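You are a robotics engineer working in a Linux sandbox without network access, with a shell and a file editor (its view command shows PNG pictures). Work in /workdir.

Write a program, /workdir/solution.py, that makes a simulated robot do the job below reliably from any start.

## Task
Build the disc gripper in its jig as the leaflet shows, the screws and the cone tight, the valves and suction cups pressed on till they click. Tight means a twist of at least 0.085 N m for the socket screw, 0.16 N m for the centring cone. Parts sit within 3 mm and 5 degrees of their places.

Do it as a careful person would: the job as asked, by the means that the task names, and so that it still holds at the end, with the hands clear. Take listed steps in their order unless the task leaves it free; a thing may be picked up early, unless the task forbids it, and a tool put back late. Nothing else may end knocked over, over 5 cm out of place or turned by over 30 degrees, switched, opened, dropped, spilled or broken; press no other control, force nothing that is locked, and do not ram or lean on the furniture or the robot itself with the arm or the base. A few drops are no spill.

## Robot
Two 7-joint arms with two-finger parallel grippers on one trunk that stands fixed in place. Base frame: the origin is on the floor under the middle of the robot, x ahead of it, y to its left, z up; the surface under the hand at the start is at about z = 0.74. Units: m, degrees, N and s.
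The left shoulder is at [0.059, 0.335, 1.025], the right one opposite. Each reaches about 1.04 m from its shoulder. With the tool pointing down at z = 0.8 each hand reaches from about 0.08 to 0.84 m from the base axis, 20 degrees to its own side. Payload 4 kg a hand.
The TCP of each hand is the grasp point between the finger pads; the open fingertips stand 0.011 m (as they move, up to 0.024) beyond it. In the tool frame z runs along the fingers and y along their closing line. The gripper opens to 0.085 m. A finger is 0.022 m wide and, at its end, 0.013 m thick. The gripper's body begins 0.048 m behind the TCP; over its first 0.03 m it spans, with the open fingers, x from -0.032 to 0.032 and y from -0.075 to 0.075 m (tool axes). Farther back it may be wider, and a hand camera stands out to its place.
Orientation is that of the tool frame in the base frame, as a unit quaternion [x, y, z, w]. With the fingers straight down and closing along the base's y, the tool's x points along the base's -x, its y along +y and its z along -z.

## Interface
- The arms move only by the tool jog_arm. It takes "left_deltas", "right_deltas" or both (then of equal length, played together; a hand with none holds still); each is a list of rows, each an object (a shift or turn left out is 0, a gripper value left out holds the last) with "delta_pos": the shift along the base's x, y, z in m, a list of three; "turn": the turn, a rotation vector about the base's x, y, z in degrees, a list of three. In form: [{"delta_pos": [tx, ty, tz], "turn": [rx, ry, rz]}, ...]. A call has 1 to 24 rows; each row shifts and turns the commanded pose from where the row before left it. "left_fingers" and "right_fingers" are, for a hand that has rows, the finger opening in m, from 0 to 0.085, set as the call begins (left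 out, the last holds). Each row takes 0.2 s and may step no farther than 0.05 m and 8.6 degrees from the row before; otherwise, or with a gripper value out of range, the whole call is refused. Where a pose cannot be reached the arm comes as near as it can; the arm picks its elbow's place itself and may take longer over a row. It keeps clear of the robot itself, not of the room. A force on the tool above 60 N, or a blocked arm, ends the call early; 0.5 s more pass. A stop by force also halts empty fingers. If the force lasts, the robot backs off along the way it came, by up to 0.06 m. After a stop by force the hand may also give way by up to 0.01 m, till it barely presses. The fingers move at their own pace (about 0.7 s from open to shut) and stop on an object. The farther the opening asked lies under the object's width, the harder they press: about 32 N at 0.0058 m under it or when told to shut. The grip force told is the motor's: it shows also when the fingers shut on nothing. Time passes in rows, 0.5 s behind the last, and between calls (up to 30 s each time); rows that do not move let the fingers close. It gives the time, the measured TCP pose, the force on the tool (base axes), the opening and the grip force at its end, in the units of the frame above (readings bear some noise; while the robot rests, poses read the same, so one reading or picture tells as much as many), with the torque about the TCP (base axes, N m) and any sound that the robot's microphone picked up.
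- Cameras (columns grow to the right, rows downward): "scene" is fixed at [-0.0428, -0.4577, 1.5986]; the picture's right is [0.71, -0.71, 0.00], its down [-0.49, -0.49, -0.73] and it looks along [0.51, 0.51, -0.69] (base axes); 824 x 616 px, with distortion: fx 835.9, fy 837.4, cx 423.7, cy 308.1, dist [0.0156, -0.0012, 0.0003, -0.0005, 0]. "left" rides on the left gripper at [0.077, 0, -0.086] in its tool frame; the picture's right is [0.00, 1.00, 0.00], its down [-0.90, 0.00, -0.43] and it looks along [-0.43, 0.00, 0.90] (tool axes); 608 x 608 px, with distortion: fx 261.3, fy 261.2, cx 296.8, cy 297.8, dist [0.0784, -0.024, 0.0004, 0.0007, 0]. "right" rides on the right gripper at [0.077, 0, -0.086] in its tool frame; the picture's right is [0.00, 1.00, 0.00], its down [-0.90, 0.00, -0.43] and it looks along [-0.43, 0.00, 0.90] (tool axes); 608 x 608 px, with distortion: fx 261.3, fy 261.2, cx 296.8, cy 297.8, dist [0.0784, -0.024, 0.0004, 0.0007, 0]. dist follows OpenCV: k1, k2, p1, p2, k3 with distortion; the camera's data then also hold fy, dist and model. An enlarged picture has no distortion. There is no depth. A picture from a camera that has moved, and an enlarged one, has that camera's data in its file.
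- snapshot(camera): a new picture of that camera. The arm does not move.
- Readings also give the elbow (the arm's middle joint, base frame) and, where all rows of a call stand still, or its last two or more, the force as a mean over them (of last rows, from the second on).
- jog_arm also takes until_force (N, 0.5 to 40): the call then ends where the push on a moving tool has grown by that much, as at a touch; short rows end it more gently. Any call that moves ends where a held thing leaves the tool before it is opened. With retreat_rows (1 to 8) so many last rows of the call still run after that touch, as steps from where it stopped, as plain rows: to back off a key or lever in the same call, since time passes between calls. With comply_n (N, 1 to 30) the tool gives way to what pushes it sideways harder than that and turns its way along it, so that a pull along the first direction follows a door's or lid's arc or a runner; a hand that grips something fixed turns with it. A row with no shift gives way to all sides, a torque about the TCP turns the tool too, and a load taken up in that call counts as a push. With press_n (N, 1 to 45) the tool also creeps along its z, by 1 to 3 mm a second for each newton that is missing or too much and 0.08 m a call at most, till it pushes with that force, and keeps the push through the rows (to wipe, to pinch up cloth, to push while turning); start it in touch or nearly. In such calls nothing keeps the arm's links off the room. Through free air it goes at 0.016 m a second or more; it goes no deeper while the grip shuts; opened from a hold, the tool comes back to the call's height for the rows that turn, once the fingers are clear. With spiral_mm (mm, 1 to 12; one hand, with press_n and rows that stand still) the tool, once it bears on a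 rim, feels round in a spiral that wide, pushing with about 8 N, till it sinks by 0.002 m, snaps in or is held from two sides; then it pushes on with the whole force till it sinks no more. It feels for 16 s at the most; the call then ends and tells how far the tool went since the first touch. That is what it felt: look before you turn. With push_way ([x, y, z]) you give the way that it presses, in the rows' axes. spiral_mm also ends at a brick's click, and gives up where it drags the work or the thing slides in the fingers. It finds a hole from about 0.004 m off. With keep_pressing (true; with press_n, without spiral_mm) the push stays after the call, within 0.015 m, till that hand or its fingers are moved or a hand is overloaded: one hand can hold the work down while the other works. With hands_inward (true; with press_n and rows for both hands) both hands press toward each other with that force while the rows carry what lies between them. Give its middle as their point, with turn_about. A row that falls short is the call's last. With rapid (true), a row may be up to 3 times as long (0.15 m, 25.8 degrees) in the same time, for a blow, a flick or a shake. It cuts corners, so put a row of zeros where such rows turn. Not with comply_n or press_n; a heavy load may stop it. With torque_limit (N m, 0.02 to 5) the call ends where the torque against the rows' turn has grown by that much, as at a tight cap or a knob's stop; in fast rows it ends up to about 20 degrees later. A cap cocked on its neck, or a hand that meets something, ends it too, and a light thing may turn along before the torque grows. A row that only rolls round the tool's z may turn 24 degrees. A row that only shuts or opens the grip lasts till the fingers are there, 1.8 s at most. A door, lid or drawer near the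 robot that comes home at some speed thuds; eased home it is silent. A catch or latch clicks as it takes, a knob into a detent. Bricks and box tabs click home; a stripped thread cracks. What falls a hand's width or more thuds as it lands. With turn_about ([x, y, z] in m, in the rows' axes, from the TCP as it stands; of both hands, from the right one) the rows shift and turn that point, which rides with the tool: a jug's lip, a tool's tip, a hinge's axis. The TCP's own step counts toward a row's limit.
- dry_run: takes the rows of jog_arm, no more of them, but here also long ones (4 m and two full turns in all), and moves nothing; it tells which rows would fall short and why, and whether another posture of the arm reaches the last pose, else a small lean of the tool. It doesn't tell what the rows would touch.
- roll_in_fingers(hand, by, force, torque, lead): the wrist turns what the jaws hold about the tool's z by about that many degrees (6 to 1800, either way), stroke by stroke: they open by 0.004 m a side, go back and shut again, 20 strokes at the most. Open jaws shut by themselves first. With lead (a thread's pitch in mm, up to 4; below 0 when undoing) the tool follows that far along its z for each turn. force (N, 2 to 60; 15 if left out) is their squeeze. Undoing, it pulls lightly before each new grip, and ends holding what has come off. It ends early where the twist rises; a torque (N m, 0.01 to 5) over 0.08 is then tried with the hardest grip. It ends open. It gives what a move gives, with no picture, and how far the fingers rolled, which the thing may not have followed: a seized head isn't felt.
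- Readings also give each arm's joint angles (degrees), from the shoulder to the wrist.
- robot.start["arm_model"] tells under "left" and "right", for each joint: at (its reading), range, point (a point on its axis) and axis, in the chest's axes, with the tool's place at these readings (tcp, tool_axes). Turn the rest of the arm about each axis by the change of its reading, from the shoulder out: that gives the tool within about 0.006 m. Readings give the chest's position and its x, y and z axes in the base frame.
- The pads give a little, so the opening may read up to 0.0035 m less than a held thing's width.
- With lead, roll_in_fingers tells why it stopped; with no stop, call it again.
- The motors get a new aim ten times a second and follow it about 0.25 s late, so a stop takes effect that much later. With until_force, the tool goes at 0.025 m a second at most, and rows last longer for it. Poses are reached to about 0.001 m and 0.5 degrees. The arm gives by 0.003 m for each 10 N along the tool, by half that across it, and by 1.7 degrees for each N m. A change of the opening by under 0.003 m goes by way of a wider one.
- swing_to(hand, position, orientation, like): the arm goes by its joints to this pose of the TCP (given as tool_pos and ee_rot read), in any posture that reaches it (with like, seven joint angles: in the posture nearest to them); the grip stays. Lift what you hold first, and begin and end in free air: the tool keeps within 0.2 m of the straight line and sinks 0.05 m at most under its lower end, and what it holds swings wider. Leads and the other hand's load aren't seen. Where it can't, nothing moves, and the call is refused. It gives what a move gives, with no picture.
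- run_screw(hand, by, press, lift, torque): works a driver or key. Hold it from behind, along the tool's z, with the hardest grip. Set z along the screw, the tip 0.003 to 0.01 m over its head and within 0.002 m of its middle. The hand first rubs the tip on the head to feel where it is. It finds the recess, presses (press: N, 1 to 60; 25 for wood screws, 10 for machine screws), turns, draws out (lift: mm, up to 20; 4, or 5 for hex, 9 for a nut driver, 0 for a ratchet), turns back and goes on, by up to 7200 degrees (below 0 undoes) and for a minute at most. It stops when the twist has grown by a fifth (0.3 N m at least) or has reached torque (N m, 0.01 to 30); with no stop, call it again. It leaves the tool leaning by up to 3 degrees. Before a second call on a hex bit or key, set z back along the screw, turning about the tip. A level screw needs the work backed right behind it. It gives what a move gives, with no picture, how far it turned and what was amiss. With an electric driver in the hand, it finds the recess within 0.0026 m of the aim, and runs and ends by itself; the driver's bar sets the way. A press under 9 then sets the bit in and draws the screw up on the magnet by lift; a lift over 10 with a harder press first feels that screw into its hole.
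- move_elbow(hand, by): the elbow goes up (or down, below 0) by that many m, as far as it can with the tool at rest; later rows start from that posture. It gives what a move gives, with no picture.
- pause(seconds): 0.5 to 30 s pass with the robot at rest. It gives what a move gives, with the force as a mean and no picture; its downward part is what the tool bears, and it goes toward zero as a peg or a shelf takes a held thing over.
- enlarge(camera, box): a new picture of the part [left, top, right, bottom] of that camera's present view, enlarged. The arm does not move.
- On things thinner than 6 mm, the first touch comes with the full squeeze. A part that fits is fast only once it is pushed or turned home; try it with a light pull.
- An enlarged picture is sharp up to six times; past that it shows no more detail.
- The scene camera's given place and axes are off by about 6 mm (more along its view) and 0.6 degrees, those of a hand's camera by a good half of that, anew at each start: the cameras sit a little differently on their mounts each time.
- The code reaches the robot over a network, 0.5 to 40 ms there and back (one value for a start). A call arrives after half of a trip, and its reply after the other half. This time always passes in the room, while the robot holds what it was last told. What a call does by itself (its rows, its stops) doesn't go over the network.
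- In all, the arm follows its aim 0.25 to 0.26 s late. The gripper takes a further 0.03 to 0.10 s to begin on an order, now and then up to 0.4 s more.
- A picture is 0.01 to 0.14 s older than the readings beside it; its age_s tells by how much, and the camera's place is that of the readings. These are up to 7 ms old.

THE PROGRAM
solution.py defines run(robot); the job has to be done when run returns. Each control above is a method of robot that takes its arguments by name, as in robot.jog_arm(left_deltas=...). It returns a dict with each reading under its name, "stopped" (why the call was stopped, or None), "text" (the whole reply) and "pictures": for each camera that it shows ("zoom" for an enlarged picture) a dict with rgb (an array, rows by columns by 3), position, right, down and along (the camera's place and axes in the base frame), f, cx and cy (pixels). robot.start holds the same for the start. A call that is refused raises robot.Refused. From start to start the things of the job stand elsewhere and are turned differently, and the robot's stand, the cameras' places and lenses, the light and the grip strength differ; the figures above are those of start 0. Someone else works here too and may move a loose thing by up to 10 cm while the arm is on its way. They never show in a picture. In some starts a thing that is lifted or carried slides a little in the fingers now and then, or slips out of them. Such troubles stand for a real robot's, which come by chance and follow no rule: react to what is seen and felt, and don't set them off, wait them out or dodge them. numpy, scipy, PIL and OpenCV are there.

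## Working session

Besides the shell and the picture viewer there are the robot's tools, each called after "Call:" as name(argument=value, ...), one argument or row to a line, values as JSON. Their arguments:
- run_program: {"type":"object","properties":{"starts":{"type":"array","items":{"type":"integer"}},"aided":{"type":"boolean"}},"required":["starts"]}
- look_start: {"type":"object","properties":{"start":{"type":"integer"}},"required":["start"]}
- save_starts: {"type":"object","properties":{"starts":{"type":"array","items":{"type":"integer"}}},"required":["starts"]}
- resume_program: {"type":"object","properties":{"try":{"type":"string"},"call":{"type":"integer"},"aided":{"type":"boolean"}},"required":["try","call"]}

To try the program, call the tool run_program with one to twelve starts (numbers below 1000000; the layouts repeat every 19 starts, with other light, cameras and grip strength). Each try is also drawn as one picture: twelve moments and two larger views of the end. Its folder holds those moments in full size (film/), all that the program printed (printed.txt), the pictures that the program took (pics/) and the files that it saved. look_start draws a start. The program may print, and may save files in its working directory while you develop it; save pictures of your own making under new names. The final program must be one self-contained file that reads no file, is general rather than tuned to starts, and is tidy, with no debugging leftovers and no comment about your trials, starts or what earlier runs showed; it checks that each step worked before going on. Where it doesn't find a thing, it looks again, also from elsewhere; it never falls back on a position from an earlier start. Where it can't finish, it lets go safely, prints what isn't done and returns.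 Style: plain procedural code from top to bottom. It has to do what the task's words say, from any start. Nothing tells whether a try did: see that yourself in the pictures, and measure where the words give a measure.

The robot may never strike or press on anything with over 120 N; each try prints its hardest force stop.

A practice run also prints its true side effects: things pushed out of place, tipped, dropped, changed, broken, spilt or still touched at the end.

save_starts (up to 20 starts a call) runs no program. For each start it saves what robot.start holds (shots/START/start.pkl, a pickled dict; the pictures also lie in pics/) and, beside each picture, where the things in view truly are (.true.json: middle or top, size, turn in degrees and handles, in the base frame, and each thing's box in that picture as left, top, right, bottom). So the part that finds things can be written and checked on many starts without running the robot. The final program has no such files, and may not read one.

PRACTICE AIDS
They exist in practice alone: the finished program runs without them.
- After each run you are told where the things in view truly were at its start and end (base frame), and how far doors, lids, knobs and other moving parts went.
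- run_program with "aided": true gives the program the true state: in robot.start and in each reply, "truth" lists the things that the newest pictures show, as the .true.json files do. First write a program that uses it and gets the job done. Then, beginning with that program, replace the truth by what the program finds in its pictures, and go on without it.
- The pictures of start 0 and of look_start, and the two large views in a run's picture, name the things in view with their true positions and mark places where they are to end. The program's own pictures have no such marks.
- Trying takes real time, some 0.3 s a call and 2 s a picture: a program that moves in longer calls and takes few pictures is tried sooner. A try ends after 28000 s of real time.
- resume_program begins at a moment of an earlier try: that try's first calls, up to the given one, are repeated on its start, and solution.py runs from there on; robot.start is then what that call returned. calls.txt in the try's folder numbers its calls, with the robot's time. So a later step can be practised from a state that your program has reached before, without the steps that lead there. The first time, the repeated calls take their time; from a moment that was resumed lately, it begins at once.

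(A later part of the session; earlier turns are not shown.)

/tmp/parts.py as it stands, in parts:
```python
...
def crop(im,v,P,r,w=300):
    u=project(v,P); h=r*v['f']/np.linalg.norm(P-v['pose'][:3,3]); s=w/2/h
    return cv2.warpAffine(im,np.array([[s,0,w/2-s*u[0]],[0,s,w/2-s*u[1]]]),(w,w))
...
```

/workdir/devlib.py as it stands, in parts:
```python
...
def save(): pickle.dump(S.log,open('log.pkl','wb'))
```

Call:
run_program(
  starts=[143,144,145,146,147,148,149,150,151,152,153,154],
)

```text
start 143: the program ran to its end; ended at 1647 s after 599 calls; force stops 0; side effects: none; picture: runs/048_start143/film.png
truly, at the start (base frame, m): wrist block middle [0.476, 0.163, 0.765], turned -93.0 degrees; cross plate middle [0.592, -0.03, 0.759], turned 10.0 degrees; coil spring middle [0.379, 0.167, 0.751], turned 126.0 degrees; coil spring middle [0.569, 0.107, 0.751], turned 92.0 degrees; coil spring middle [0.45, -0.183, 0.751], turned 14.0 degrees; coil spring middle [0.357, -0.048, 0.751], turned -161.0 degrees; socket screw middle [0.588, -0.17, 0.775], turned -90.0 degrees; socket screw middle [0.588, -0.21, 0.775], turned -90.0 degrees; centring cone middle [0.497, -0.145, 0.764], turned 86.0 degrees; red air valve middle [0.442, 0.311, 0.752], turned -28.0 degrees; red air valve middle [0.398, 0.006, 0.752], turned -98.0 degrees; red air valve middle [0.511, 0.254, 0.752], turned 5.0 degrees; red air valve middle [0.314, 0.116, 0.752], turned 109.0 degrees; suction cup middle [0.342, -0.169, 0.751], turned -125.0 degrees; suction cup middle [0.39, 0.089, 0.751], turned -171.0 degrees; suction cup middle [0.397, -0.173, 0.751], turned -63.0 degrees
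truly, at the end (base frame, m): wrist block middle [0.468, 0.02, 0.79], turned -90.0 degrees; cross plate middle [0.468, 0.02, 0.822], turned 0.0 degrees; coil spring middle [0.415, 0.071, 0.821], turned 123.0 degrees; coil spring middle [0.416, -0.032, 0.821], turned 109.0 degrees; coil spring middle [0.519, 0.072, 0.821], turned 174.0 degrees; coil spring middle [0.52, -0.032, 0.821], turned 151.0 degrees; socket screw middle [0.468, 0.001, 0.805], turned -105.0 degrees; socket screw middle [0.468, 0.039, 0.805], turned 54.0 degrees; centring cone middle [0.468, 0.02, 0.835], turned 86.0 degrees; red air valve middle [0.436, -0.012, 0.823], turned -29.0 degrees; red air valve middle [0.5, -0.011, 0.823], turned 97.0 degrees; red air valve middle [0.436, 0.052, 0.823], turned -8.0 degrees; red air valve middle [0.499, 0.052, 0.823], turned 111.0 degrees; suction cup middle [0.416, -0.033, 0.844], turned -123.0 degrees; suction cup middle [0.52, 0.073, 0.844], turned -109.0 degrees; suction cup middle [0.415, 0.072, 0.844], turned -63.0 degrees
Trying again, as the spring has shifted in the fingers.

start 144: the program ran to its end; ended at 1540 s after 564 calls; force stops 0; side effects: none; picture: runs/048_start144/film.png
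truly, at the start (base frame, m): wrist block middle [0.543, -0.012, 0.765], turned 108.0 degrees; cross plate middle [0.559, 0.445, 0.759], turned 102.0 degrees; coil spring middle [0.403, -0.26, 0.751], turned 105.0 degrees; coil spring middle [0.492, -0.139, 0.751], turned 97.0 degrees; coil spring middle [0.658, -0.06, 0.751], turned 139.0 degrees; coil spring middle [0.633, 0.032, 0.751], turned -78.0 degrees; socket screw middle [0.588, -0.12, 0.775], turned -90.0 degrees; socket screw middle [0.588, -0.16, 0.775], turned -90.0 degrees; centring cone middle [0.606, 0.137, 0.764], turned 41.0 degrees; red air valve middle [0.473, 0.308, 0.752], turned -136.0 degrees; red air valve middle [0.437, 0.174, 0.752], turned -130.0 degrees; red air valve middle [0.367, 0.012, 0.752], turned -169.0 degrees; red air valve middle [0.563, 0.206, 0.752], turned 9.0 degrees; suction cup middle [0.337, 0.2, 0.751], turned -77.0 degrees; suction cup middle [0.356, -0.085, 0.751], turned -54.0 degrees; suction cup middle [0.412, -0.139, 0.751], turned 36.0 degrees
truly, at the end (base frame, m): wrist block middle [0.468, 0.07, 0.79], turned 90.0 degrees; cross plate middle [0.468, 0.07, 0.822], turned -1.0 degrees; coil spring middle [0.417, 0.123, 0.821], turned 105.0 degrees; coil spring middle [0.521, 0.122, 0.821], turned 92.0 degrees; coil spring middle [0.415, 0.019, 0.821], turned 146.0 degrees; coil spring middle [0.52, 0.018, 0.821], turned -79.0 degrees; socket screw middle [0.468, 0.051, 0.805], turned -108.0 degrees; socket screw middle [0.468, 0.089, 0.805], turned -122.0 degrees; centring cone middle [0.468, 0.07, 0.835], turned 55.0 degrees; red air valve middle [0.5, 0.102, 0.823], turned -133.0 degrees; red air valve middle [0.436, 0.103, 0.823], turned 93.0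 degrees; red air valve middle [0.436, 0.039, 0.823], turned -172.0 degrees; red air valve middle [0.499, 0.038, 0.823], turned -22.0 degrees; suction cup middle [0.415, 0.019, 0.844], turned -79.0 degrees; suction cup middle [0.521, 0.122, 0.844], turned -57.0 degrees; suction cup middle [0.52, 0.018, 0.844], turned 34.0 degrees

start 145: the program ran to its end; ended at 2101 s after 808 calls; force stops 0; side effects: none; picture: runs/048_start145/film.png
truly, at the start (base frame, m): wrist block middle [0.581, 0.167, 0.765], turned -4.0 degrees; cross plate middle [0.71, 0.418, 0.759], turned 88.0 degrees; coil spring middle [0.557, -0.293, 0.751], turned -178.0 degrees; coil spring middle [0.523, -0.042, 0.751], turned -100.0 degrees; coil spring middle [0.432, -0.25, 0.751], turned -104.0 degrees; coil spring middle [0.553, -0.395, 0.751], turned 111.0 degrees; socket screw middle [0.688, -0.17, 0.775], turned -90.0 degrees; socket screw middle [0.688, -0.21, 0.775], turned -90.0 degrees; centring cone middle [0.518, 0.399, 0.764], turned 176.0 degrees; red air valve middle [0.687, 0.285, 0.752], turned 31.0 degrees; red air valve middle [0.691, 0.039, 0.752], turned -103.0 degrees; red air valve middle [0.495, 0.188, 0.752], turned -127.0 degrees; red air valve middle [0.634, 0.061, 0.752], turned 42.0 degrees; suction cup middle [0.678, 0.103, 0.751], turned 55.0 degrees; suction cup middle [0.46, -0.08, 0.751], turned 59.0 degrees; suction cup middle [0.487, 0.093, 0.751], turned 61.0 degrees
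truly, at the end (base frame, m): wrist block middle [0.568, 0.021, 0.79], turned -90.0 degrees; cross plate middle [0.568, 0.02, 0.822], turned 0.0 degrees; coil spring middle [0.62, -0.031, 0.821], turned 172.0 degrees; coil spring middle [0.62, 0.072, 0.821], turned 61.0 degrees; coil spring middle [0.516, -0.032, 0.821], turned -113.0 degrees; coil spring middle [0.516, 0.072, 0.821], turned 126.0 degrees; socket screw middle [0.568, 0.04, 0.805], turned 68.0 degrees; socket screw middle [0.568, 0.002, 0.805], turned -126.0 degrees; centring cone middle [0.568, 0.02, 0.835], turned 176.0 degrees; red air valve middle [0.536, 0.052, 0.823], turned 113.0 degrees; red air valve middle [0.536, -0.011, 0.823], turned -73.0 degrees; red air valve middle [0.6, -0.011, 0.823], turned -125.0 degrees; red air valve middle [0.6, 0.052, 0.823], turned -124.0 degrees; suction cup middle [0.62, -0.032, 0.844], turned 117.0 degrees; suction cup middle [0.62, 0.073, 0.844], turned 29.0 degrees; suction cup middle [0.516, -0.032, 0.844], turned -29.0 degrees
Trying again, as the spring has slipped from the fingers.
Trying again, as the left arm was stopped: stopped in row 1 (left hand): the held thing left the tool; the commanded pose is now the measured one.
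Trying again, as the key has shifted in the fingers.
Trying again, as the key has shifted in the fingers.
Trying again, as the key needs a fresh grip.
Trying again, as the key has shifted in the fingers.
Trying again, as the key has shifted in the fingers.
Trying again, as the screw's head is not seen.
Trying again, as the key needs a fresh grip.
Trying again, as the key has shifted in the fingers.
Trying again, as the valve has slipped from the fingers.

start 146: the program ran to its end; ended at 1572 s after 568 calls; force stops 0; side effects: none; picture: runs/048_start146/film.png
truly, at the start (base frame, m): wrist block middle [0.647, 0.063, 0.765], turned -29.0 degrees; cross plate middle [0.705, 0.329, 0.759], turned 142.0 degrees; coil spring middle [0.56, -0.285, 0.751], turned 117.0 degrees; coil spring middle [0.669, -0.027, 0.751], turned -102.0 degrees; coil spring middle [0.491, 0.089, 0.751], turned -161.0 degrees; coil spring middle [0.624, -0.383, 0.751], turned 80.0 degrees; socket screw middle [0.688, -0.17, 0.775], turned -90.0 degrees; socket screw middle [0.688, -0.21, 0.775], turned -90.0 degrees; centring cone middle [0.496, -0.099, 0.764], turned -168.0 degrees; red air valve middle [0.416, 0.206, 0.752], turned -108.0 degrees; red air valve middle [0.528, 0.118, 0.752], turned -95.0 degrees; red air valve middle [0.53, 0.267, 0.752], turned 174.0 degrees; red air valve middle [0.457, 0.008, 0.752], turned 84.0 degrees; suction cup middle [0.628, -0.102, 0.751], turned -122.0 degrees; suction cup middle [0.712, -0.091, 0.751], turned 31.0 degrees; suction cup middle [0.505, -0.168, 0.751], turned 45.0 degrees
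truly, at the end (base frame, m): wrist block middle [0.568, 0.02, 0.79], turned -90.0 degrees; cross plate middle [0.568, 0.02, 0.822], turned 90.0 degrees; coil spring middle [0.62, 0.072, 0.821], turned 119.0 degrees; coil spring middle [0.516, 0.072, 0.821], turned -127.0 degrees; coil spring middle [0.62, -0.032, 0.821], turned -159.0 degrees; coil spring middle [0.516, -0.032, 0.821], turned 125.0 degrees; socket screw middle [0.568, 0.039, 0.805], turned 69.0 degrees; socket screw middle [0.568, 0.001, 0.805], turned -124.0 degrees; centring cone middle [0.568, 0.02, 0.835], turned -167.0 degrees; red air valve middle [0.536, 0.052, 0.823], turned -110.0 degrees; red air valve middle [0.6, -0.012, 0.823], turned -37.0 degrees; red air valve middle [0.6, 0.052, 0.823], turned 176.0 degrees; red air valve middle [0.536, -0.012, 0.823], turned 97.0 degrees; suction cup middle [0.62, -0.032, 0.844], turned -121.0 degrees; suction cup middle [0.516, 0.072, 0.844], turned 47.0 degrees; suction cup middle [0.62, 0.072, 0.844], turned 46.0 degrees

start 147: the program ran to its end; ended at 1671 s after 607 calls; force stops 0; side effects: none; picture: runs/048_start147/film.png
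truly, at the start (base frame, m): wrist block middle [0.373, 0.036, 0.765], turned -178.0 degrees; cross plate middle [0.561, 0.185, 0.759], turned -15.0 degrees; coil spring middle [0.414, -0.478, 0.751], turned 75.0 degrees; coil spring middle [0.536, -0.075, 0.751], turned -63.0 degrees; coil spring middle [0.418, -0.388, 0.751], turned -145.0 degrees; coil spring middle [0.474, -0.444, 0.751], turned -32.0 degrees; socket screw middle [0.588, -0.27, 0.775], turned -90.0 degrees; socket screw middle [0.588, -0.31, 0.775], turned -90.0 degrees; centring cone middle [0.39, 0.226, 0.764], turned -78.0 degrees; red air valve middle [0.448, 0.061, 0.752], turned 106.0 degrees; red air valve middle [0.448, 0.226, 0.752], turned 161.0 degrees; red air valve middle [0.534, -0.162, 0.752], turned -29.0 degrees; red air valve middle [0.545, -0.03, 0.752], turned 47.0 degrees; suction cup middle [0.621, -0.106, 0.751], turned -97.0 degrees; suction cup middle [0.601, 0.059, 0.751], turned -102.0 degrees; suction cup middle [0.501, -0.003, 0.751], turned -119.0 degrees
truly, at the end (base frame, m): wrist block middle [0.468, -0.079, 0.79], turned -90.0 degrees; cross plate middle [0.468, -0.08, 0.822], turned -90.0 degrees; coil spring middle [0.415, -0.131, 0.821], turned 129.0 degrees; coil spring middle [0.416, -0.028, 0.821], turned 66.0 degrees; coil spring middle [0.519, -0.132, 0.821], turned -145.0 degrees; coil spring middle [0.52, -0.028, 0.821], turned 11.0 degrees; socket screw middle [0.468, -0.06, 0.805], turned 71.0 degrees; socket screw middle [0.468, -0.098, 0.805], turned -91.0 degrees; centring cone middle [0.468, -0.08, 0.835], turned -92.0 degrees; red air valve middle [0.5, -0.048, 0.823], turned 91.0 degrees; red air valve middle [0.436, -0.111, 0.823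], turned 160.0 degrees; red air valve middle [0.499, -0.111, 0.823], turned -30.0 degrees; red air valve middle [0.436, -0.048, 0.823], turned 64.0 degrees; suction cup middle [0.415, -0.132, 0.844], turned -96.0 degrees; suction cup middle [0.52, -0.027, 0.844], turned -102.0 degrees; suction cup middle [0.415, -0.027, 0.844], turned -134.0 degrees
Trying again, as the valve is not where it was.

start 148: the program ran to its end; ended at 1831 s after 688 calls; force stops 0; side effects: none; picture: runs/048_start148/film.png
truly, at the start (base frame, m): wrist block middle [0.465, -0.112, 0.765], turned -146.0 degrees; cross plate middle [0.51, 0.237, 0.759], turned 58.0 degrees; coil spring middle [0.444, -0.298, 0.751], turned 110.0 degrees; coil spring middle [0.705, -0.211, 0.751], turned 41.0 degrees; coil spring middle [0.417, -0.213, 0.751], turned 151.0 degrees; coil spring middle [0.541, -0.462, 0.751], turned 148.0 degrees; socket screw middle [0.638, -0.22, 0.775], turned -90.0 degrees; socket screw middle [0.638, -0.26, 0.775], turned -90.0 degrees; centring cone middle [0.696, 0.048, 0.764], turned 7.0 degrees; red air valve middle [0.411, 0.106, 0.752], turned -153.0 degrees; red air valve middle [0.365, 0.272, 0.752], turned 6.0 degrees; red air valve middle [0.399, 0.389, 0.752], turned 51.0 degrees; red air valve middle [0.44, -0.033, 0.752], turned 10.0 degrees; suction cup middle [0.556, -0.234, 0.751], turned -26.0 degrees; suction cup middle [0.587, -0.163, 0.751], turned -156.0 degrees; suction cup middle [0.56, -0.417, 0.751], turned -17.0 degrees
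truly, at the end (base frame, m): wrist block middle [0.518, -0.03, 0.79], turned -90.0 degrees; cross plate middle [0.518, -0.03, 0.822], turned 1.0 degrees; coil spring middle [0.465, 0.021, 0.821], turned 106.0 degrees; coil spring middle [0.467, -0.082, 0.821], turned 57.0 degrees; coil spring middle [0.569, 0.022, 0.821], turned 142.0 degrees; coil spring middle [0.57, -0.082, 0.821], turned -168.0 degrees; socket screw middle [0.518, -0.011, 0.805], turned 71.0 degrees; socket screw middle [0.518, -0.049, 0.805], turned -122.0 degrees; centring cone middle [0.518, -0.03, 0.835], turned 98.0 degrees; red air valve middle [0.55, 0.002, 0.823], turned -56.0 degrees; red air valve middle [0.487, -0.062, 0.823], turned 4.0 degrees; red air valve middle [0.486, 0.001, 0.823], turned 8.0 degrees; red air valve middle [0.55, -0.062, 0.823], turned -2.0 degrees; suction cup middle [0.466, -0.083, 0.844], turned -26.0 degrees; suction cup middle [0.571, -0.082, 0.844], turned -154.0 degrees; suction cup middle [0.57, 0.023, 0.844], turned 13.0 degrees
Trying again, as the key has shifted in the fingers.
Trying again, as the key has shifted in the fingers.
Trying again, as the cone is not where it was.
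Trying again, as the valve does not click home.

start 149: the program ran to its end; ended at 1918 s after 732 calls; force stops 0; side effects: none; picture: runs/048_start149/film.png
truly, at the start (base frame, m): wrist block middle [0.629, 0.179, 0.765], turned -174.0 degrees; cross plate middle [0.78, 0.321, 0.759], turned -85.0 degrees; coil spring middle [0.657, 0.123, 0.751], turned -124.0 degrees; coil spring middle [0.717, -0.071, 0.751], turned 53.0 degrees; coil spring middle [0.786, -0.041, 0.751], turned 56.0 degrees; coil spring middle [0.593, -0.26, 0.751], turned 166.0 degrees; socket screw middle [0.738, -0.17, 0.775], turned -90.0 degrees; socket screw middle [0.738, -0.21, 0.775], turned -90.0 degrees; centring cone middle [0.642, 0.282, 0.764], turned -11.0 degrees; red air valve middle [0.52, 0.522, 0.752], turned 158.0 degrees; red air valve middle [0.65, 0.44, 0.752], turned 155.0 degrees; red air valve middle [0.717, 0.062, 0.752], turned -82.0 degrees; red air valve middle [0.604, 0.401, 0.752], turned -154.0 degrees; suction cup middle [0.729, 0.186, 0.751], turned -20.0 degrees; suction cup middle [0.667, 0.078, 0.751], turned 110.0 degrees; suction cup middle [0.602, -0.111, 0.751], turned 95.0 degrees
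truly, at the end (base frame, m): wrist block middle [0.618, 0.02, 0.79], turned -90.0 degrees; cross plate middle [0.618, 0.02, 0.822], turned 179.0 degrees; coil spring middle [0.671, 0.072, 0.821], turned -144.0 degrees; coil spring middle [0.567, 0.073, 0.821], turned 82.0 degrees; coil spring middle [0.565, -0.031, 0.821], turned 56.0 degrees; coil spring middle [0.67, -0.032, 0.821], turned 157.0 degrees; socket screw middle [0.618, 0.039, 0.805], turned 26.0 degrees; socket screw middle [0.618, 0.001, 0.805], turned -153.0 degrees; centring cone middle [0.618, 0.02, 0.835], turned -12.0 degrees; red air valve middle [0.586, -0.011, 0.823], turned 140.0 degrees; red air valve middle [0.65, 0.052, 0.823], turned 146.0 degrees; red air valve middle [0.65, -0.012, 0.823], turned -85.0 degrees; red air valve middle [0.587, 0.052, 0.823], turned 142.0 degrees; suction cup middle [0.565, -0.031, 0.844], turned -22.0 degrees; suction cup middle [0.671, 0.072, 0.844], turned -109.0 degrees; suction cup middle [0.566, 0.073, 0.844], turned 92.0 degrees
Trying again, as the key has shifted in the fingers.
Trying again, as the key has shifted in the fingers.
Trying again, as the key needs a fresh grip.
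Trying again, as the key needs a fresh grip.
Trying again, as the key has shifted in the fingers.
Trying again, as the valve is not where it was.
Trying again, as the spring has slipped from the fingers.

start 150: the program ran to its end; ended at 1702 s after 629 calls; force stops 0; side effects: none; picture: runs/048_start150/film.png
truly, at the start (base frame, m): wrist block middle [0.392, 0.156, 0.765], turned -16.0 degrees; cross plate middle [0.536, 0.246, 0.759], turned -173.0 degrees; coil spring middle [0.402, 0.063, 0.751], turned -14.0 degrees; coil spring middle [0.469, -0.281, 0.751], turned 125.0 degrees; coil spring middle [0.471, -0.125, 0.751], turned 175.0 degrees; coil spring middle [0.585, -0.116, 0.751], turned 178.0 degrees; socket screw middle [0.638, -0.17, 0.775], turned -90.0 degrees; socket screw middle [0.638, -0.21, 0.775], turned -90.0 degrees; centring cone middle [0.481, 0.432, 0.764], turned 179.0 degrees; red air valve middle [0.636, 0.39, 0.752], turned -124.0 degrees; red air valve middle [0.563, 0.096, 0.752], turned 44.0 degrees; red air valve middle [0.612, 0.0, 0.752], turned -135.0 degrees; red air valve middle [0.642, 0.151, 0.752], turned 22.0 degrees; suction cup middle [0.5, 0.122, 0.751], turned -11.0 degrees; suction cup middle [0.418, -0.257, 0.751], turned 171.0 degrees; suction cup middle [0.467, -0.08, 0.751], turned 152.0 degrees
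truly, at the end (base frame, m): wrist block middle [0.518, 0.02, 0.79], turned -90.0 degrees; cross plate middle [0.518, 0.02, 0.822], turned 179.0 degrees; coil spring middle [0.466, -0.031, 0.821], turned 36.0 degrees; coil spring middle [0.57, -0.032, 0.821], turned 123.0 degrees; coil spring middle [0.467, 0.073, 0.821], turned 100.0 degrees; coil spring middle [0.571, 0.072, 0.821], turned -124.0 degrees; socket screw middle [0.518, 0.039, 0.805], turned -111.0 degrees; socket screw middle [0.518, 0.001, 0.805], turned -114.0 degrees; centring cone middle [0.518, 0.02, 0.835], turned 177.0 degrees; red air valve middle [0.486, -0.011, 0.823], turned -125.0 degrees; red air valve middle [0.55, 0.052, 0.823], turned -179.0 degrees; red air valve middle [0.55, -0.012, 0.823], turned -164.0 degrees; red air valve middle [0.487, 0.052, 0.823], turned 8.0 degrees; suction cup middle [0.465, -0.032, 0.844], turned -59.0 degrees; suction cup middle [0.571, 0.072, 0.844], turned 174.0 degrees; suction cup middle [0.57, -0.033, 0.844], turned 168.0 degrees
Trying again, as the key has shifted in the fingers.
Trying again, as the key has shifted in the fingers.

start 151: the program ran to its end; ended at 1767 s after 673 calls; force stops 0; side effects: none; picture: runs/048_start151/film.png
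truly, at the start (base frame, m): wrist block middle [0.428, -0.073, 0.765], turned -49.0 degrees; cross plate middle [0.524, 0.525, 0.759], turned -129.0 degrees; coil spring middle [0.405, -0.276, 0.751], turned -41.0 degrees; coil spring middle [0.417, 0.118, 0.751], turned -149.0 degrees; coil spring middle [0.558, -0.295, 0.751], turned 4.0 degrees; coil spring middle [0.532, -0.115, 0.751], turned -105.0 degrees; socket screw middle [0.638, -0.12, 0.775], turned -90.0 degrees; socket screw middle [0.638, -0.16, 0.775], turned -90.0 degrees; centring cone middle [0.488, 0.278, 0.764], turned 88.0 degrees; red air valve middle [0.58, 0.351, 0.752], turned -2.0 degrees; red air valve middle [0.432, 0.237, 0.752], turned 157.0 degrees; red air valve middle [0.592, 0.28, 0.752], turned -132.0 degrees; red air valve middle [0.657, 0.161, 0.752], turned -28.0 degrees; suction cup middle [0.608, -0.04, 0.751], turned 139.0 degrees; suction cup middle [0.433, -0.235, 0.751], turned 83.0 degrees; suction cup middle [0.513, -0.189, 0.751], turned 6.0 degrees
truly, at the end (base frame, m): wrist block middle [0.518, 0.07, 0.79], turned -90.0 degrees; cross plate middle [0.518, 0.07, 0.822], turned 180.0 degrees; coil spring middle [0.466, 0.019, 0.821], turned 70.0 degrees; coil spring middle [0.57, 0.019, 0.821], turned -146.0 degrees; coil spring middle [0.466, 0.123, 0.821], turned -3.0 degrees; coil spring middle [0.57, 0.122, 0.821], turned -102.0 degrees; socket screw middle [0.518, 0.089, 0.805], turned -108.0 degrees; socket screw middle [0.518, 0.051, 0.805], turned -110.0 degrees; centring cone middle [0.518, 0.07, 0.835], turned 87.0 degrees; red air valve middle [0.55, 0.039, 0.823], turned -33.0 degrees; red air valve middle [0.486, 0.102, 0.823], turned 156.0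 degrees; red air valve middle [0.55, 0.102, 0.823], turned -133.0 degrees; red air valve middle [0.486, 0.039, 0.823], turned -28.0 degrees; suction cup middle [0.571, 0.123, 0.844], turned 93.0 degrees; suction cup middle [0.57, 0.018, 0.844], turned 86.0 degrees; suction cup middle [0.466, 0.123, 0.844], turned 6.0 degrees
Trying again, as the key has shifted in the fingers.
Trying again, as the key needs a fresh grip.
Trying again, as the key has shifted in the fingers.
Trying again, as the key has shifted in the fingers.
Trying again, as the key finds no recess.
Trying again, as the key needs a fresh grip.

start 152: the program ran to its end; ended at 1623 s after 601 calls; force stops 0; side effects: none; picture: runs/048_start152/film.png
truly, at the start (base frame, m): wrist block middle [0.47, 0.121, 0.765], turned -127.0 degrees; cross plate middle [0.603, 0.336, 0.759], turned -65.0 degrees; coil spring middle [0.561, -0.187, 0.751], turned -10.0 degrees; coil spring middle [0.35, -0.256, 0.751], turned -157.0 degrees; coil spring middle [0.601, -0.078, 0.751], turned 79.0 degrees; coil spring middle [0.649, -0.153, 0.751], turned -12.0 degrees; socket screw middle [0.588, -0.17, 0.775], turned -90.0 degrees; socket screw middle [0.588, -0.21, 0.775], turned -90.0 degrees; centring cone middle [0.42, 0.384, 0.764], turned 123.0 degrees; red air valve middle [0.547, 0.186, 0.752], turned 161.0 degrees; red air valve middle [0.389, 0.22, 0.752], turned 163.0 degrees; red air valve middle [0.372, 0.478, 0.752], turned -36.0 degrees; red air valve middle [0.58, -0.004, 0.752], turned -48.0 degrees; suction cup middle [0.593, 0.197, 0.751], turned -33.0 degrees; suction cup middle [0.651, -0.09, 0.751], turned 74.0 degrees; suction cup middle [0.62, 0.037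, 0.751], turned 99.0 degrees
truly, at the end (base frame, m): wrist block middle [0.468, 0.02, 0.79], turned -90.0 degrees; cross plate middle [0.468, 0.021, 0.822], turned -90.0 degrees; coil spring middle [0.52, -0.031, 0.821], turned -164.0 degrees; coil spring middle [0.416, 0.073, 0.821], turned -152.0 degrees; coil spring middle [0.52, 0.072, 0.821], turned 86.0 degrees; coil spring middle [0.416, -0.031, 0.821], turned -1.0 degrees; socket screw middle [0.468, 0.001, 0.805], turned -119.0 degrees; socket screw middle [0.468, 0.039, 0.805], turned 57.0 degrees; centring cone middle [0.468, 0.021, 0.835], turned 123.0 degrees; red air valve middle [0.436, -0.011, 0.823], turned 163.0 degrees; red air valve middle [0.5, 0.053, 0.823], turned 166.0 degrees; red air valve middle [0.436, 0.053, 0.823], turned -96.0 degrees; red air valve middle [0.5, -0.011, 0.823], turned 134.0 degrees; suction cup middle [0.52, 0.073, 0.844], turned -33.0 degrees; suction cup middle [0.416, -0.032, 0.844], turned 104.0 degrees; suction cup middle [0.52, -0.032, 0.844], turned 97.0 degrees
Trying again, as the spring is in the way of the fingers.

start 153: the program ran to its end; ended at 1937 s after 699 calls; force stops 0; side effects: none; picture: runs/048_start153/film.png
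truly, at the start (base frame, m): wrist block middle [0.541, 0.095, 0.765], turned -26.0 degrees; cross plate middle [0.559, 0.342, 0.759], turned -81.0 degrees; coil spring middle [0.652, -0.447, 0.751], turned -53.0 degrees; coil spring middle [0.523, -0.369, 0.751], turned -37.0 degrees; coil spring middle [0.611, -0.133, 0.751], turned -3.0 degrees; coil spring middle [0.523, -0.15, 0.751], turned 147.0 degrees; socket screw middle [0.688, -0.22, 0.775], turned -90.0 degrees; socket screw middle [0.688, -0.26, 0.775], turned -90.0 degrees; centring cone middle [0.715, 0.002, 0.764], turned 151.0 degrees; red air valve middle [0.463, 0.057, 0.752], turned 48.0 degrees; red air valve middle [0.45, 0.11, 0.752], turned -50.0 degrees; red air valve middle [0.611, 0.043, 0.752], turned -166.0 degrees; red air valve middle [0.686, 0.07, 0.752], turned 94.0 degrees; suction cup middle [0.591, -0.192, 0.751], turned -81.0 degrees; suction cup middle [0.471, -0.153, 0.751], turned 91.0 degrees; suction cup middle [0.656, -0.079, 0.751], turned 69.0 degrees
truly, at the end (base frame, m): wrist block middle [0.568, -0.03, 0.79], turned -90.0 degrees; cross plate middle [0.568, -0.03, 0.822], turned -180.0 degrees; coil spring middle [0.619, 0.022, 0.821], turned -56.0 degrees; coil spring middle [0.62, -0.081, 0.821], turned -34.0 degrees; coil spring middle [0.516, -0.082, 0.821], turned 145.0 degrees; coil spring middle [0.516, 0.022, 0.821], turned 78.0 degrees; socket screw middle [0.568, -0.011, 0.805], turned 74.0 degrees; socket screw middle [0.568, -0.049, 0.805], turned -9.0 degrees; centring cone middle [0.568, -0.03, 0.835], turned 61.0 degrees; red air valve middle [0.536, 0.002, 0.823], turned 33.0 degrees; red air valve middle [0.599, 0.002, 0.823], turned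 -50.0 degrees; red air valve middle [0.536, -0.062, 0.823], turned -179.0 degrees; red air valve middle [0.6, -0.062, 0.823], turned 80.0 degrees; suction cup middle [0.62, -0.082, 0.844], turned -84.0 degrees; suction cup middle [0.515, 0.022, 0.844], turned 121.0 degrees; suction cup middle [0.62, 0.023, 0.844], turned -89.0 degrees
Trying again, as the screw has slipped from the fingers.
Trying again, as the screw is not between the fingers.
Trying again, as the cup does not click home.

start 154: the program ran to its end; ended at 1681 s after 619 calls; force stops 0; side effects: none; picture: runs/048_start154/film.png
truly, at the start (base frame, m): wrist block middle [0.379, 0.034, 0.765], turned 84.0 degrees; cross plate middle [0.471, 0.168, 0.759], turned 1.0 degrees; coil spring middle [0.342, -0.072, 0.751], turned -77.0 degrees; coil spring middle [0.626, -0.078, 0.751], turned -41.0 degrees; coil spring middle [0.587, -0.197, 0.751], turned 79.0 degrees; coil spring middle [0.44, -0.533, 0.751], turned -53.0 degrees; socket screw middle [0.588, -0.32, 0.775], turned -90.0 degrees; socket screw middle [0.588, -0.36, 0.775], turned -90.0 degrees; centring cone middle [0.351, -0.211, 0.764], turned -59.0 degrees; red air valve middle [0.532, -0.033, 0.752], turned 64.0 degrees; red air valve middle [0.368, 0.279, 0.752], turned -144.0 degrees; red air valve middle [0.516, -0.09, 0.752], turned -133.0 degrees; red air valve middle [0.445, -0.005, 0.752], turned 37.0 degrees; suction cup middle [0.444, -0.244, 0.751], turned 89.0 degrees; suction cup middle [0.39, -0.401, 0.751], turned -94.0 degrees; suction cup middle [0.607, -0.143, 0.751], turned 139.0 degrees
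truly, at the end (base frame, m): wrist block middle [0.468, -0.13, 0.79], turned 90.0 degrees; cross plate middle [0.468, -0.13, 0.822], turned 0.0 degrees; coil spring middle [0.416, -0.182, 0.821], turned -78.0 degrees; coil spring middle [0.52, -0.078, 0.821], turned 1.0 degrees; coil spring middle [0.521, -0.181, 0.821], turned 79.0 degrees; coil spring middle [0.416, -0.079, 0.821], turned -56.0 degrees; socket screw middle [0.468, -0.149, 0.805], turned 69.0 degrees; socket screw middle [0.468, -0.111, 0.805], turned 71.0 degrees; centring cone middle [0.468, -0.13, 0.835], turned -134.0 degrees; red air valve middle [0.436, -0.162, 0.823], turned 49.0 degrees; red air valve middle [0.5, -0.162, 0.823], turned -143.0 degrees; red air valve middle [0.5, -0.098, 0.823], turned 80.0 degrees; red air valve middle [0.436, -0.098, 0.823], turned -7.0 degrees; suction cup middle [0.416, -0.183, 0.844], turned -121.0 degrees; suction cup middle [0.415, -0.078, 0.844], turned -91.0 degrees; suction cup middle [0.52, -0.077, 0.844], turned 142.0 degrees
```

```bash
cd /workdir; md5sum solution.py; wc -l solution.py; ls runs | tail -15; ls runs/048_start143
```

```text
6f2afac682670b5b16d29a9d8d4f174e  solution.py
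2180 solution.py
047_start137
047_start138
047_start140
048_start143
048_start144
048_start145
048_start146
048_start147
048_start148
048_start149
048_start150
048_start151
048_start152
048_start153
048_start154
calls.txt
film
film.png
pics
printed.txt
solution.py
```

View /workdir/runs/048_start145/film.png

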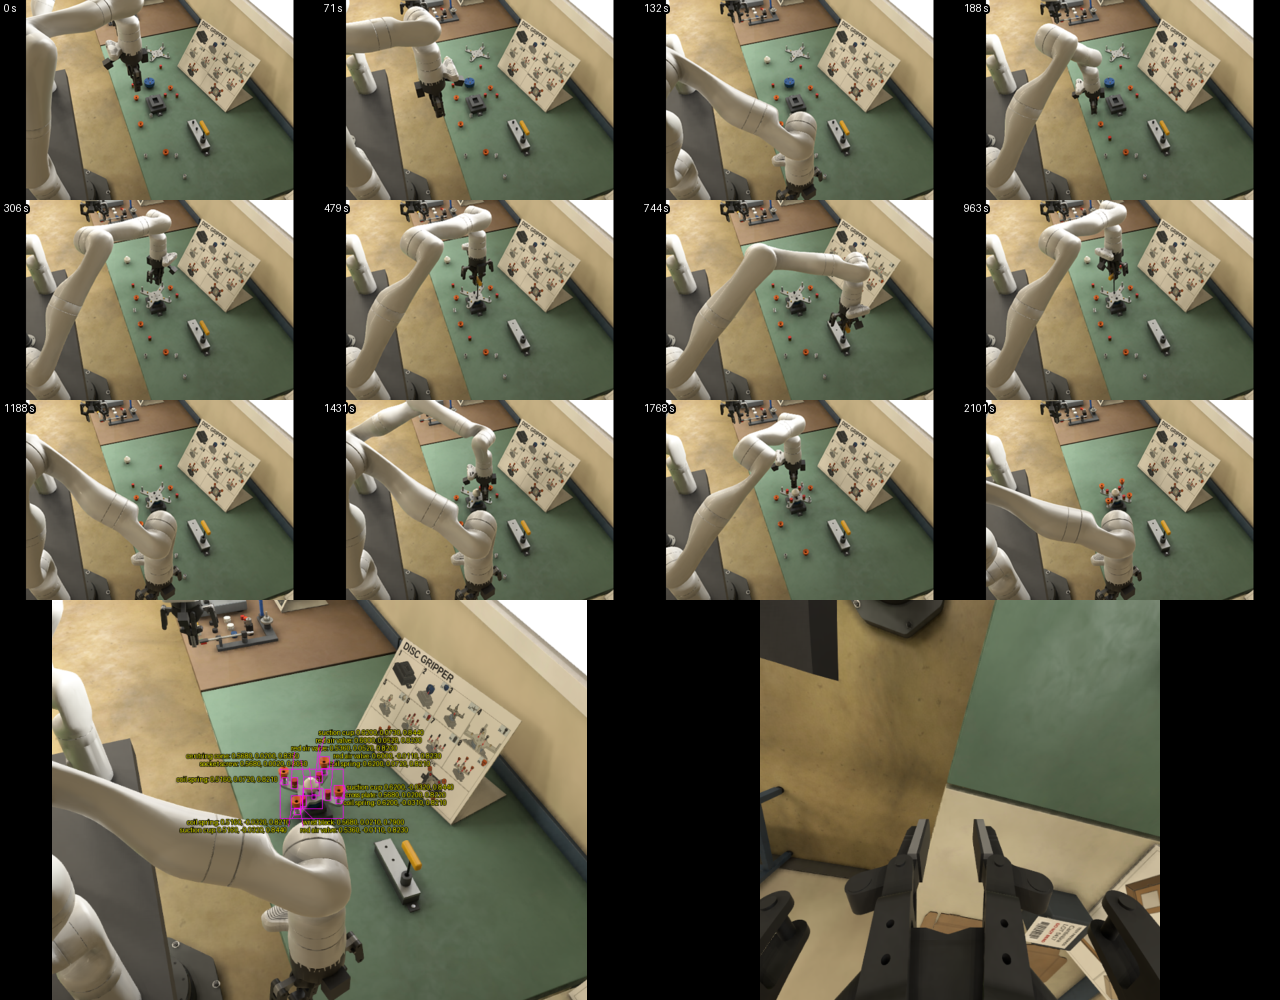

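```bash
cd /workdir; ls runs/048_start145/film; cat runs/048_start145/printed.txt | tail -60; for s in $(seq 143 154); do cmp solution.py runs/048_start$s/solution.py; done
```

```text
00_0s.png
01_71s.png
02_132s.png
03_188s.png
04_306s.png
05_479s.png
06_744s.png
07_963s.png
08_1188s.png
09_1431s.png
10_1768s.png
11_2101s.png
Trying again, as the spring has slipped from the fingers.
Trying again, as the left arm was stopped: stopped in row 1 (left hand): the held thing left the tool; the commanded pose is now the measured one.
Trying again, as the key has shifted in the fingers.
Trying again, as the key has shifted in the fingers.
Trying again, as the key needs a fresh grip.
Trying again, as the key has shifted in the fingers.
Trying again, as the key has shifted in the fingers.
Trying again, as the screw's head is not seen.
Trying again, as the key needs a fresh grip.
Trying again, as the key has shifted in the fingers.
Trying again, as the valve has slipped from the fingers.
```

```bash
cd /workdir; python3 - <<'E'
from PIL import Image, ImageDraw
import glob, numpy as np
tiles=[]
for s in range(143,155):
    f=sorted(glob.glob(f'runs/048_start{s}/film/11_*.png'))[0]
    im=Image.open(f).convert('RGB')
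    a=np.asarray(im).astype(int)
    m=(a[...,0]>150)&(a[...,0]>a[...,1]*1.9)&(a[...,2]<70)
    ys,xs=np.nonzero(m)
    cx,cy=int(np.median(xs)),int(np.median(ys))
    t=im.crop((cx-110,cy-70,cx+170,cy+190)).resize((420,390),Image.LANCZOS)
    ImageDraw.Draw(t).text((4,4),str(s),fill=(255,255,0))
    tiles.append(t); print(s,im.size,cx,cy,f)
sheet=Image.new('RGB',(420*4,390*3))
for i,t in enumerate(tiles): sheet.paste(t,(420*(i%4),390*(i//4)))
sheet.save('ends048.png')
E
for s in $(seq 143 154); do echo "== $s"; cat runs/048_start$s/printed.txt; done
```

```text
143 (640, 400) 342 199 runs/048_start143/film/11_1647s.png
144 (640, 400) 376 172 runs/048_start144/film/11_1540s.png
145 (640, 400) 318 180 runs/048_start145/film/11_2101s.png
146 (640, 400) 449 139 runs/048_start146/film/11_1572s.png
147 (640, 400) 331 195 runs/048_start147/film/11_1671s.png
148 (640, 400) 341 168 runs/048_start148/film/11_1831s.png
149 (640, 400) 317 190 runs/048_start149/film/11_1918s.png
150 (640, 400) 319 225 runs/048_start150/film/11_1702s.png
151 (640, 400) 370 179 runs/048_start151/film/11_1767s.png
152 (640, 400) 341 171 runs/048_start152/film/11_1623s.png
153 (640, 400) 301 170 runs/048_start153/film/11_1937s.png
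154 (640, 400) 348 195 runs/048_start154/film/11_1681s.png
== 143
Trying again, as the spring has shifted in the fingers.
== 144
== 145
Trying again, as the spring has slipped from the fingers.
Trying again, as the left arm was stopped: stopped in row 1 (left hand): the held thing left the tool; the commanded pose is now the measured one.
Trying again, as the key has shifted in the fingers.
Trying again, as the key has shifted in the fingers.
Trying again, as the key needs a fresh grip.
Trying again, as the key has shifted in the fingers.
Trying again, as the key has shifted in the fingers.
Trying again, as the screw's head is not seen.
Trying again, as the key needs a fresh grip.
Trying again, as the key has shifted in the fingers.
Trying again, as the valve has slipped from the fingers.
== 146
== 147
Trying again, as the valve is not where it was.
== 148
Trying again, as the key has shifted in the fingers.
Trying again, as the key has shifted in the fingers.
Trying again, as the cone is not where it was.
Trying again, as the valve does not click home.
== 149
Trying again, as the key has shifted in the fingers.
Trying again, as the key has shifted in the fingers.
Trying again, as the key needs a fresh grip.
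Trying again, as the key needs a fresh grip.
Trying again, as the key has shifted in the fingers.
Trying again, as the valve is not where it was.
Trying again, as the spring has slipped from the fingers.
== 150
Trying again, as the key has shifted in the fingers.
Trying again, as the key has shifted in the fingers.
== 151
Trying again, as the key has shifted in the fingers.
Trying again, as the key needs a fresh grip.
Trying again, as the key has shifted in the fingers.
Trying again, as the key has shifted in the fingers.
Trying again, as the key finds no recess.
Trying again, as the key needs a fresh grip.
== 152
Trying again, as the spring is in the way of the fingers.
== 153
Trying again, as the screw has slipped from the fingers.
Trying again, as the screw is not between the fingers.
Trying again, as the cup does not click home.
== 154
```

View /workdir/ends048.png

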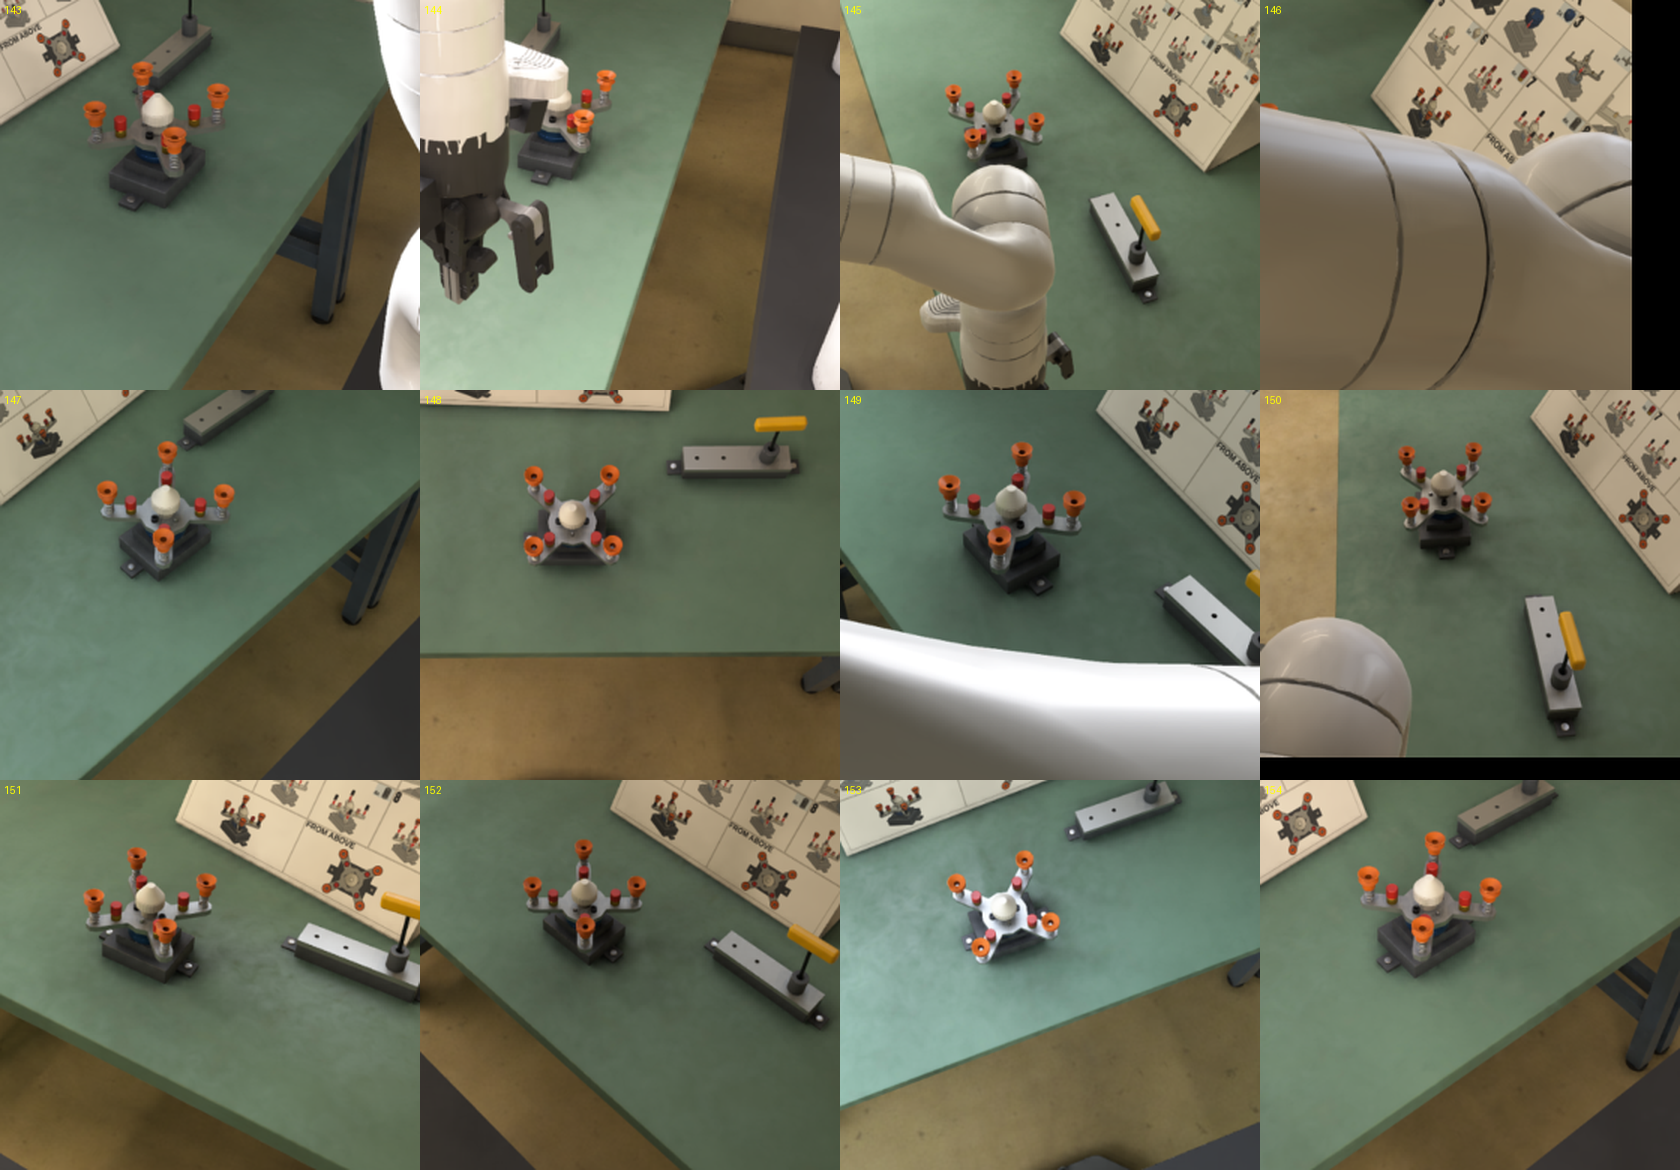

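```bash
cd /workdir; for s in 144 146; do ls runs/048_start$s/pics | grep png | tail -6; tail -12 runs/048_start$s/calls.txt | cut -c1-200; done
```

```text
592_zoom.png
594_zoom.png
602_zoom.png
603_zoom.png
605_zoom.png
614_zoom.png
553 1512.8 s jog_arm
554 1515.4 s jog_arm
555 1517.1 s jog_arm
556 1519.0 s jog_arm
557 1521.4 s jog_arm
558 1521.4 s enlarge
559 1527.2 s jog_arm
560 1532.6 s jog_arm
561 1533.8 s jog_arm
562 1534.9 s jog_arm
563 1537.8 s swing_to
564 1540.1 s jog_arm
596_zoom.png
601_zoom.png
610_zoom.png
611_zoom.png
613_zoom.png
623_zoom.png
557 1540.0 s jog_arm
558 1542.5 s jog_arm
559 1544.2 s jog_arm
560 1546.1 s jog_arm
561 1551.1 s jog_arm
562 1557.3 s jog_arm
563 1558.4 s jog_arm
564 1558.4 s enlarge
565 1565.0 s jog_arm
566 1570.4 s jog_arm
567 1571.5 s jog_arm
568 1572.5 s jog_arm
```

View /workdir/runs/048_start146/film.png

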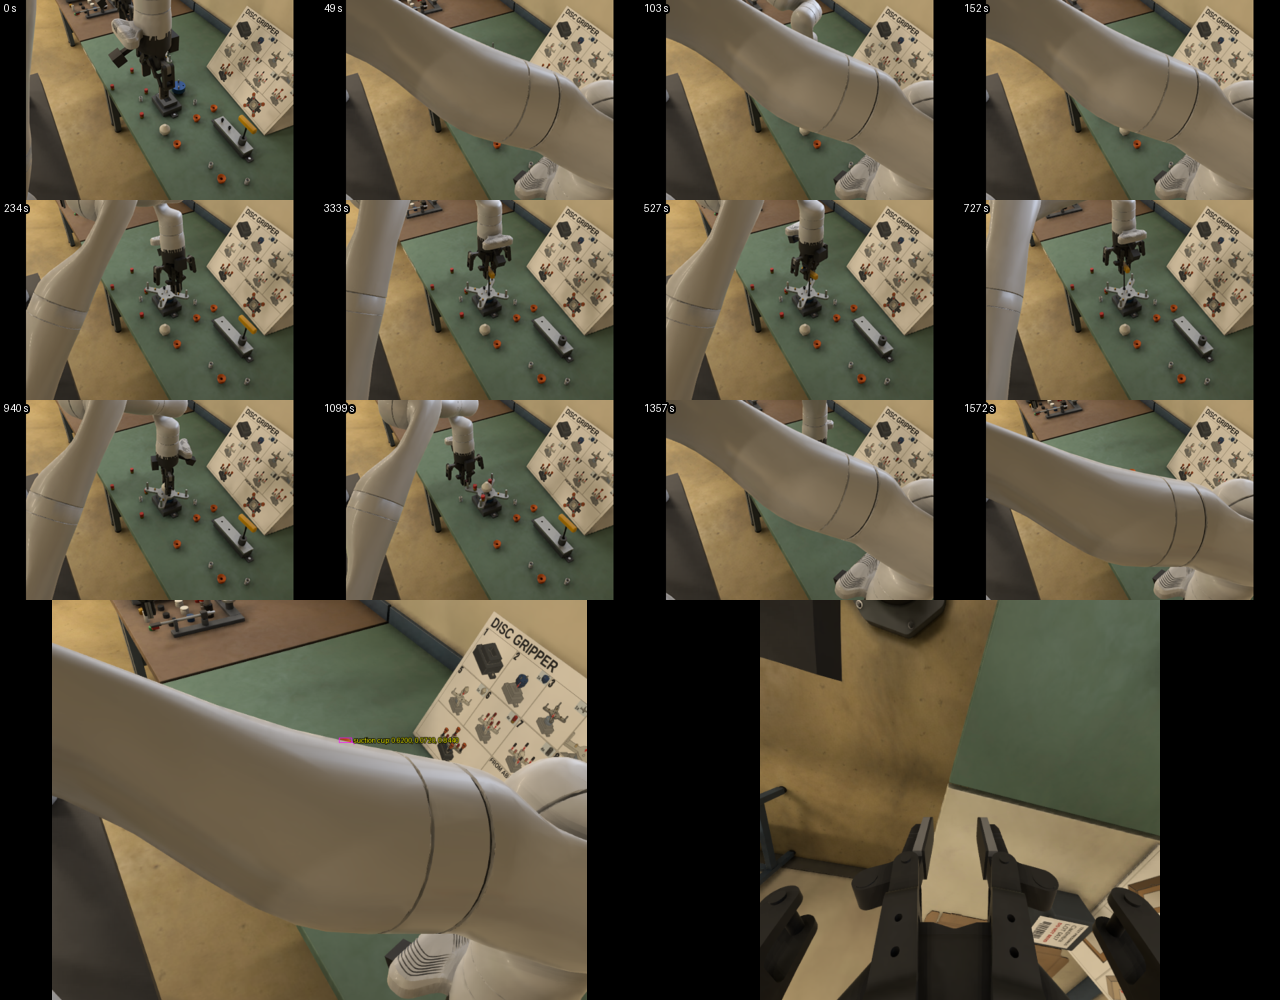

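```bash
cd /workdir; python3 - <<'E'
from PIL import Image
ims=[Image.open(f).convert('RGB').resize((700,700)) for f in ('runs/048_start144/pics/614_zoom.png','runs/048_start146/pics/623_zoom.png')]
s=Image.new('RGB',(1400,700))
for i,t in enumerate(ims): s.paste(t,(700*i,0))
s.save('ends048_b.png')
E
grep -n "open(\|pickle\|truth\|imwrite\|\.save(" solution.py | head; python3 -m py_compile solution.py && echo ok
```

```text
ok
```

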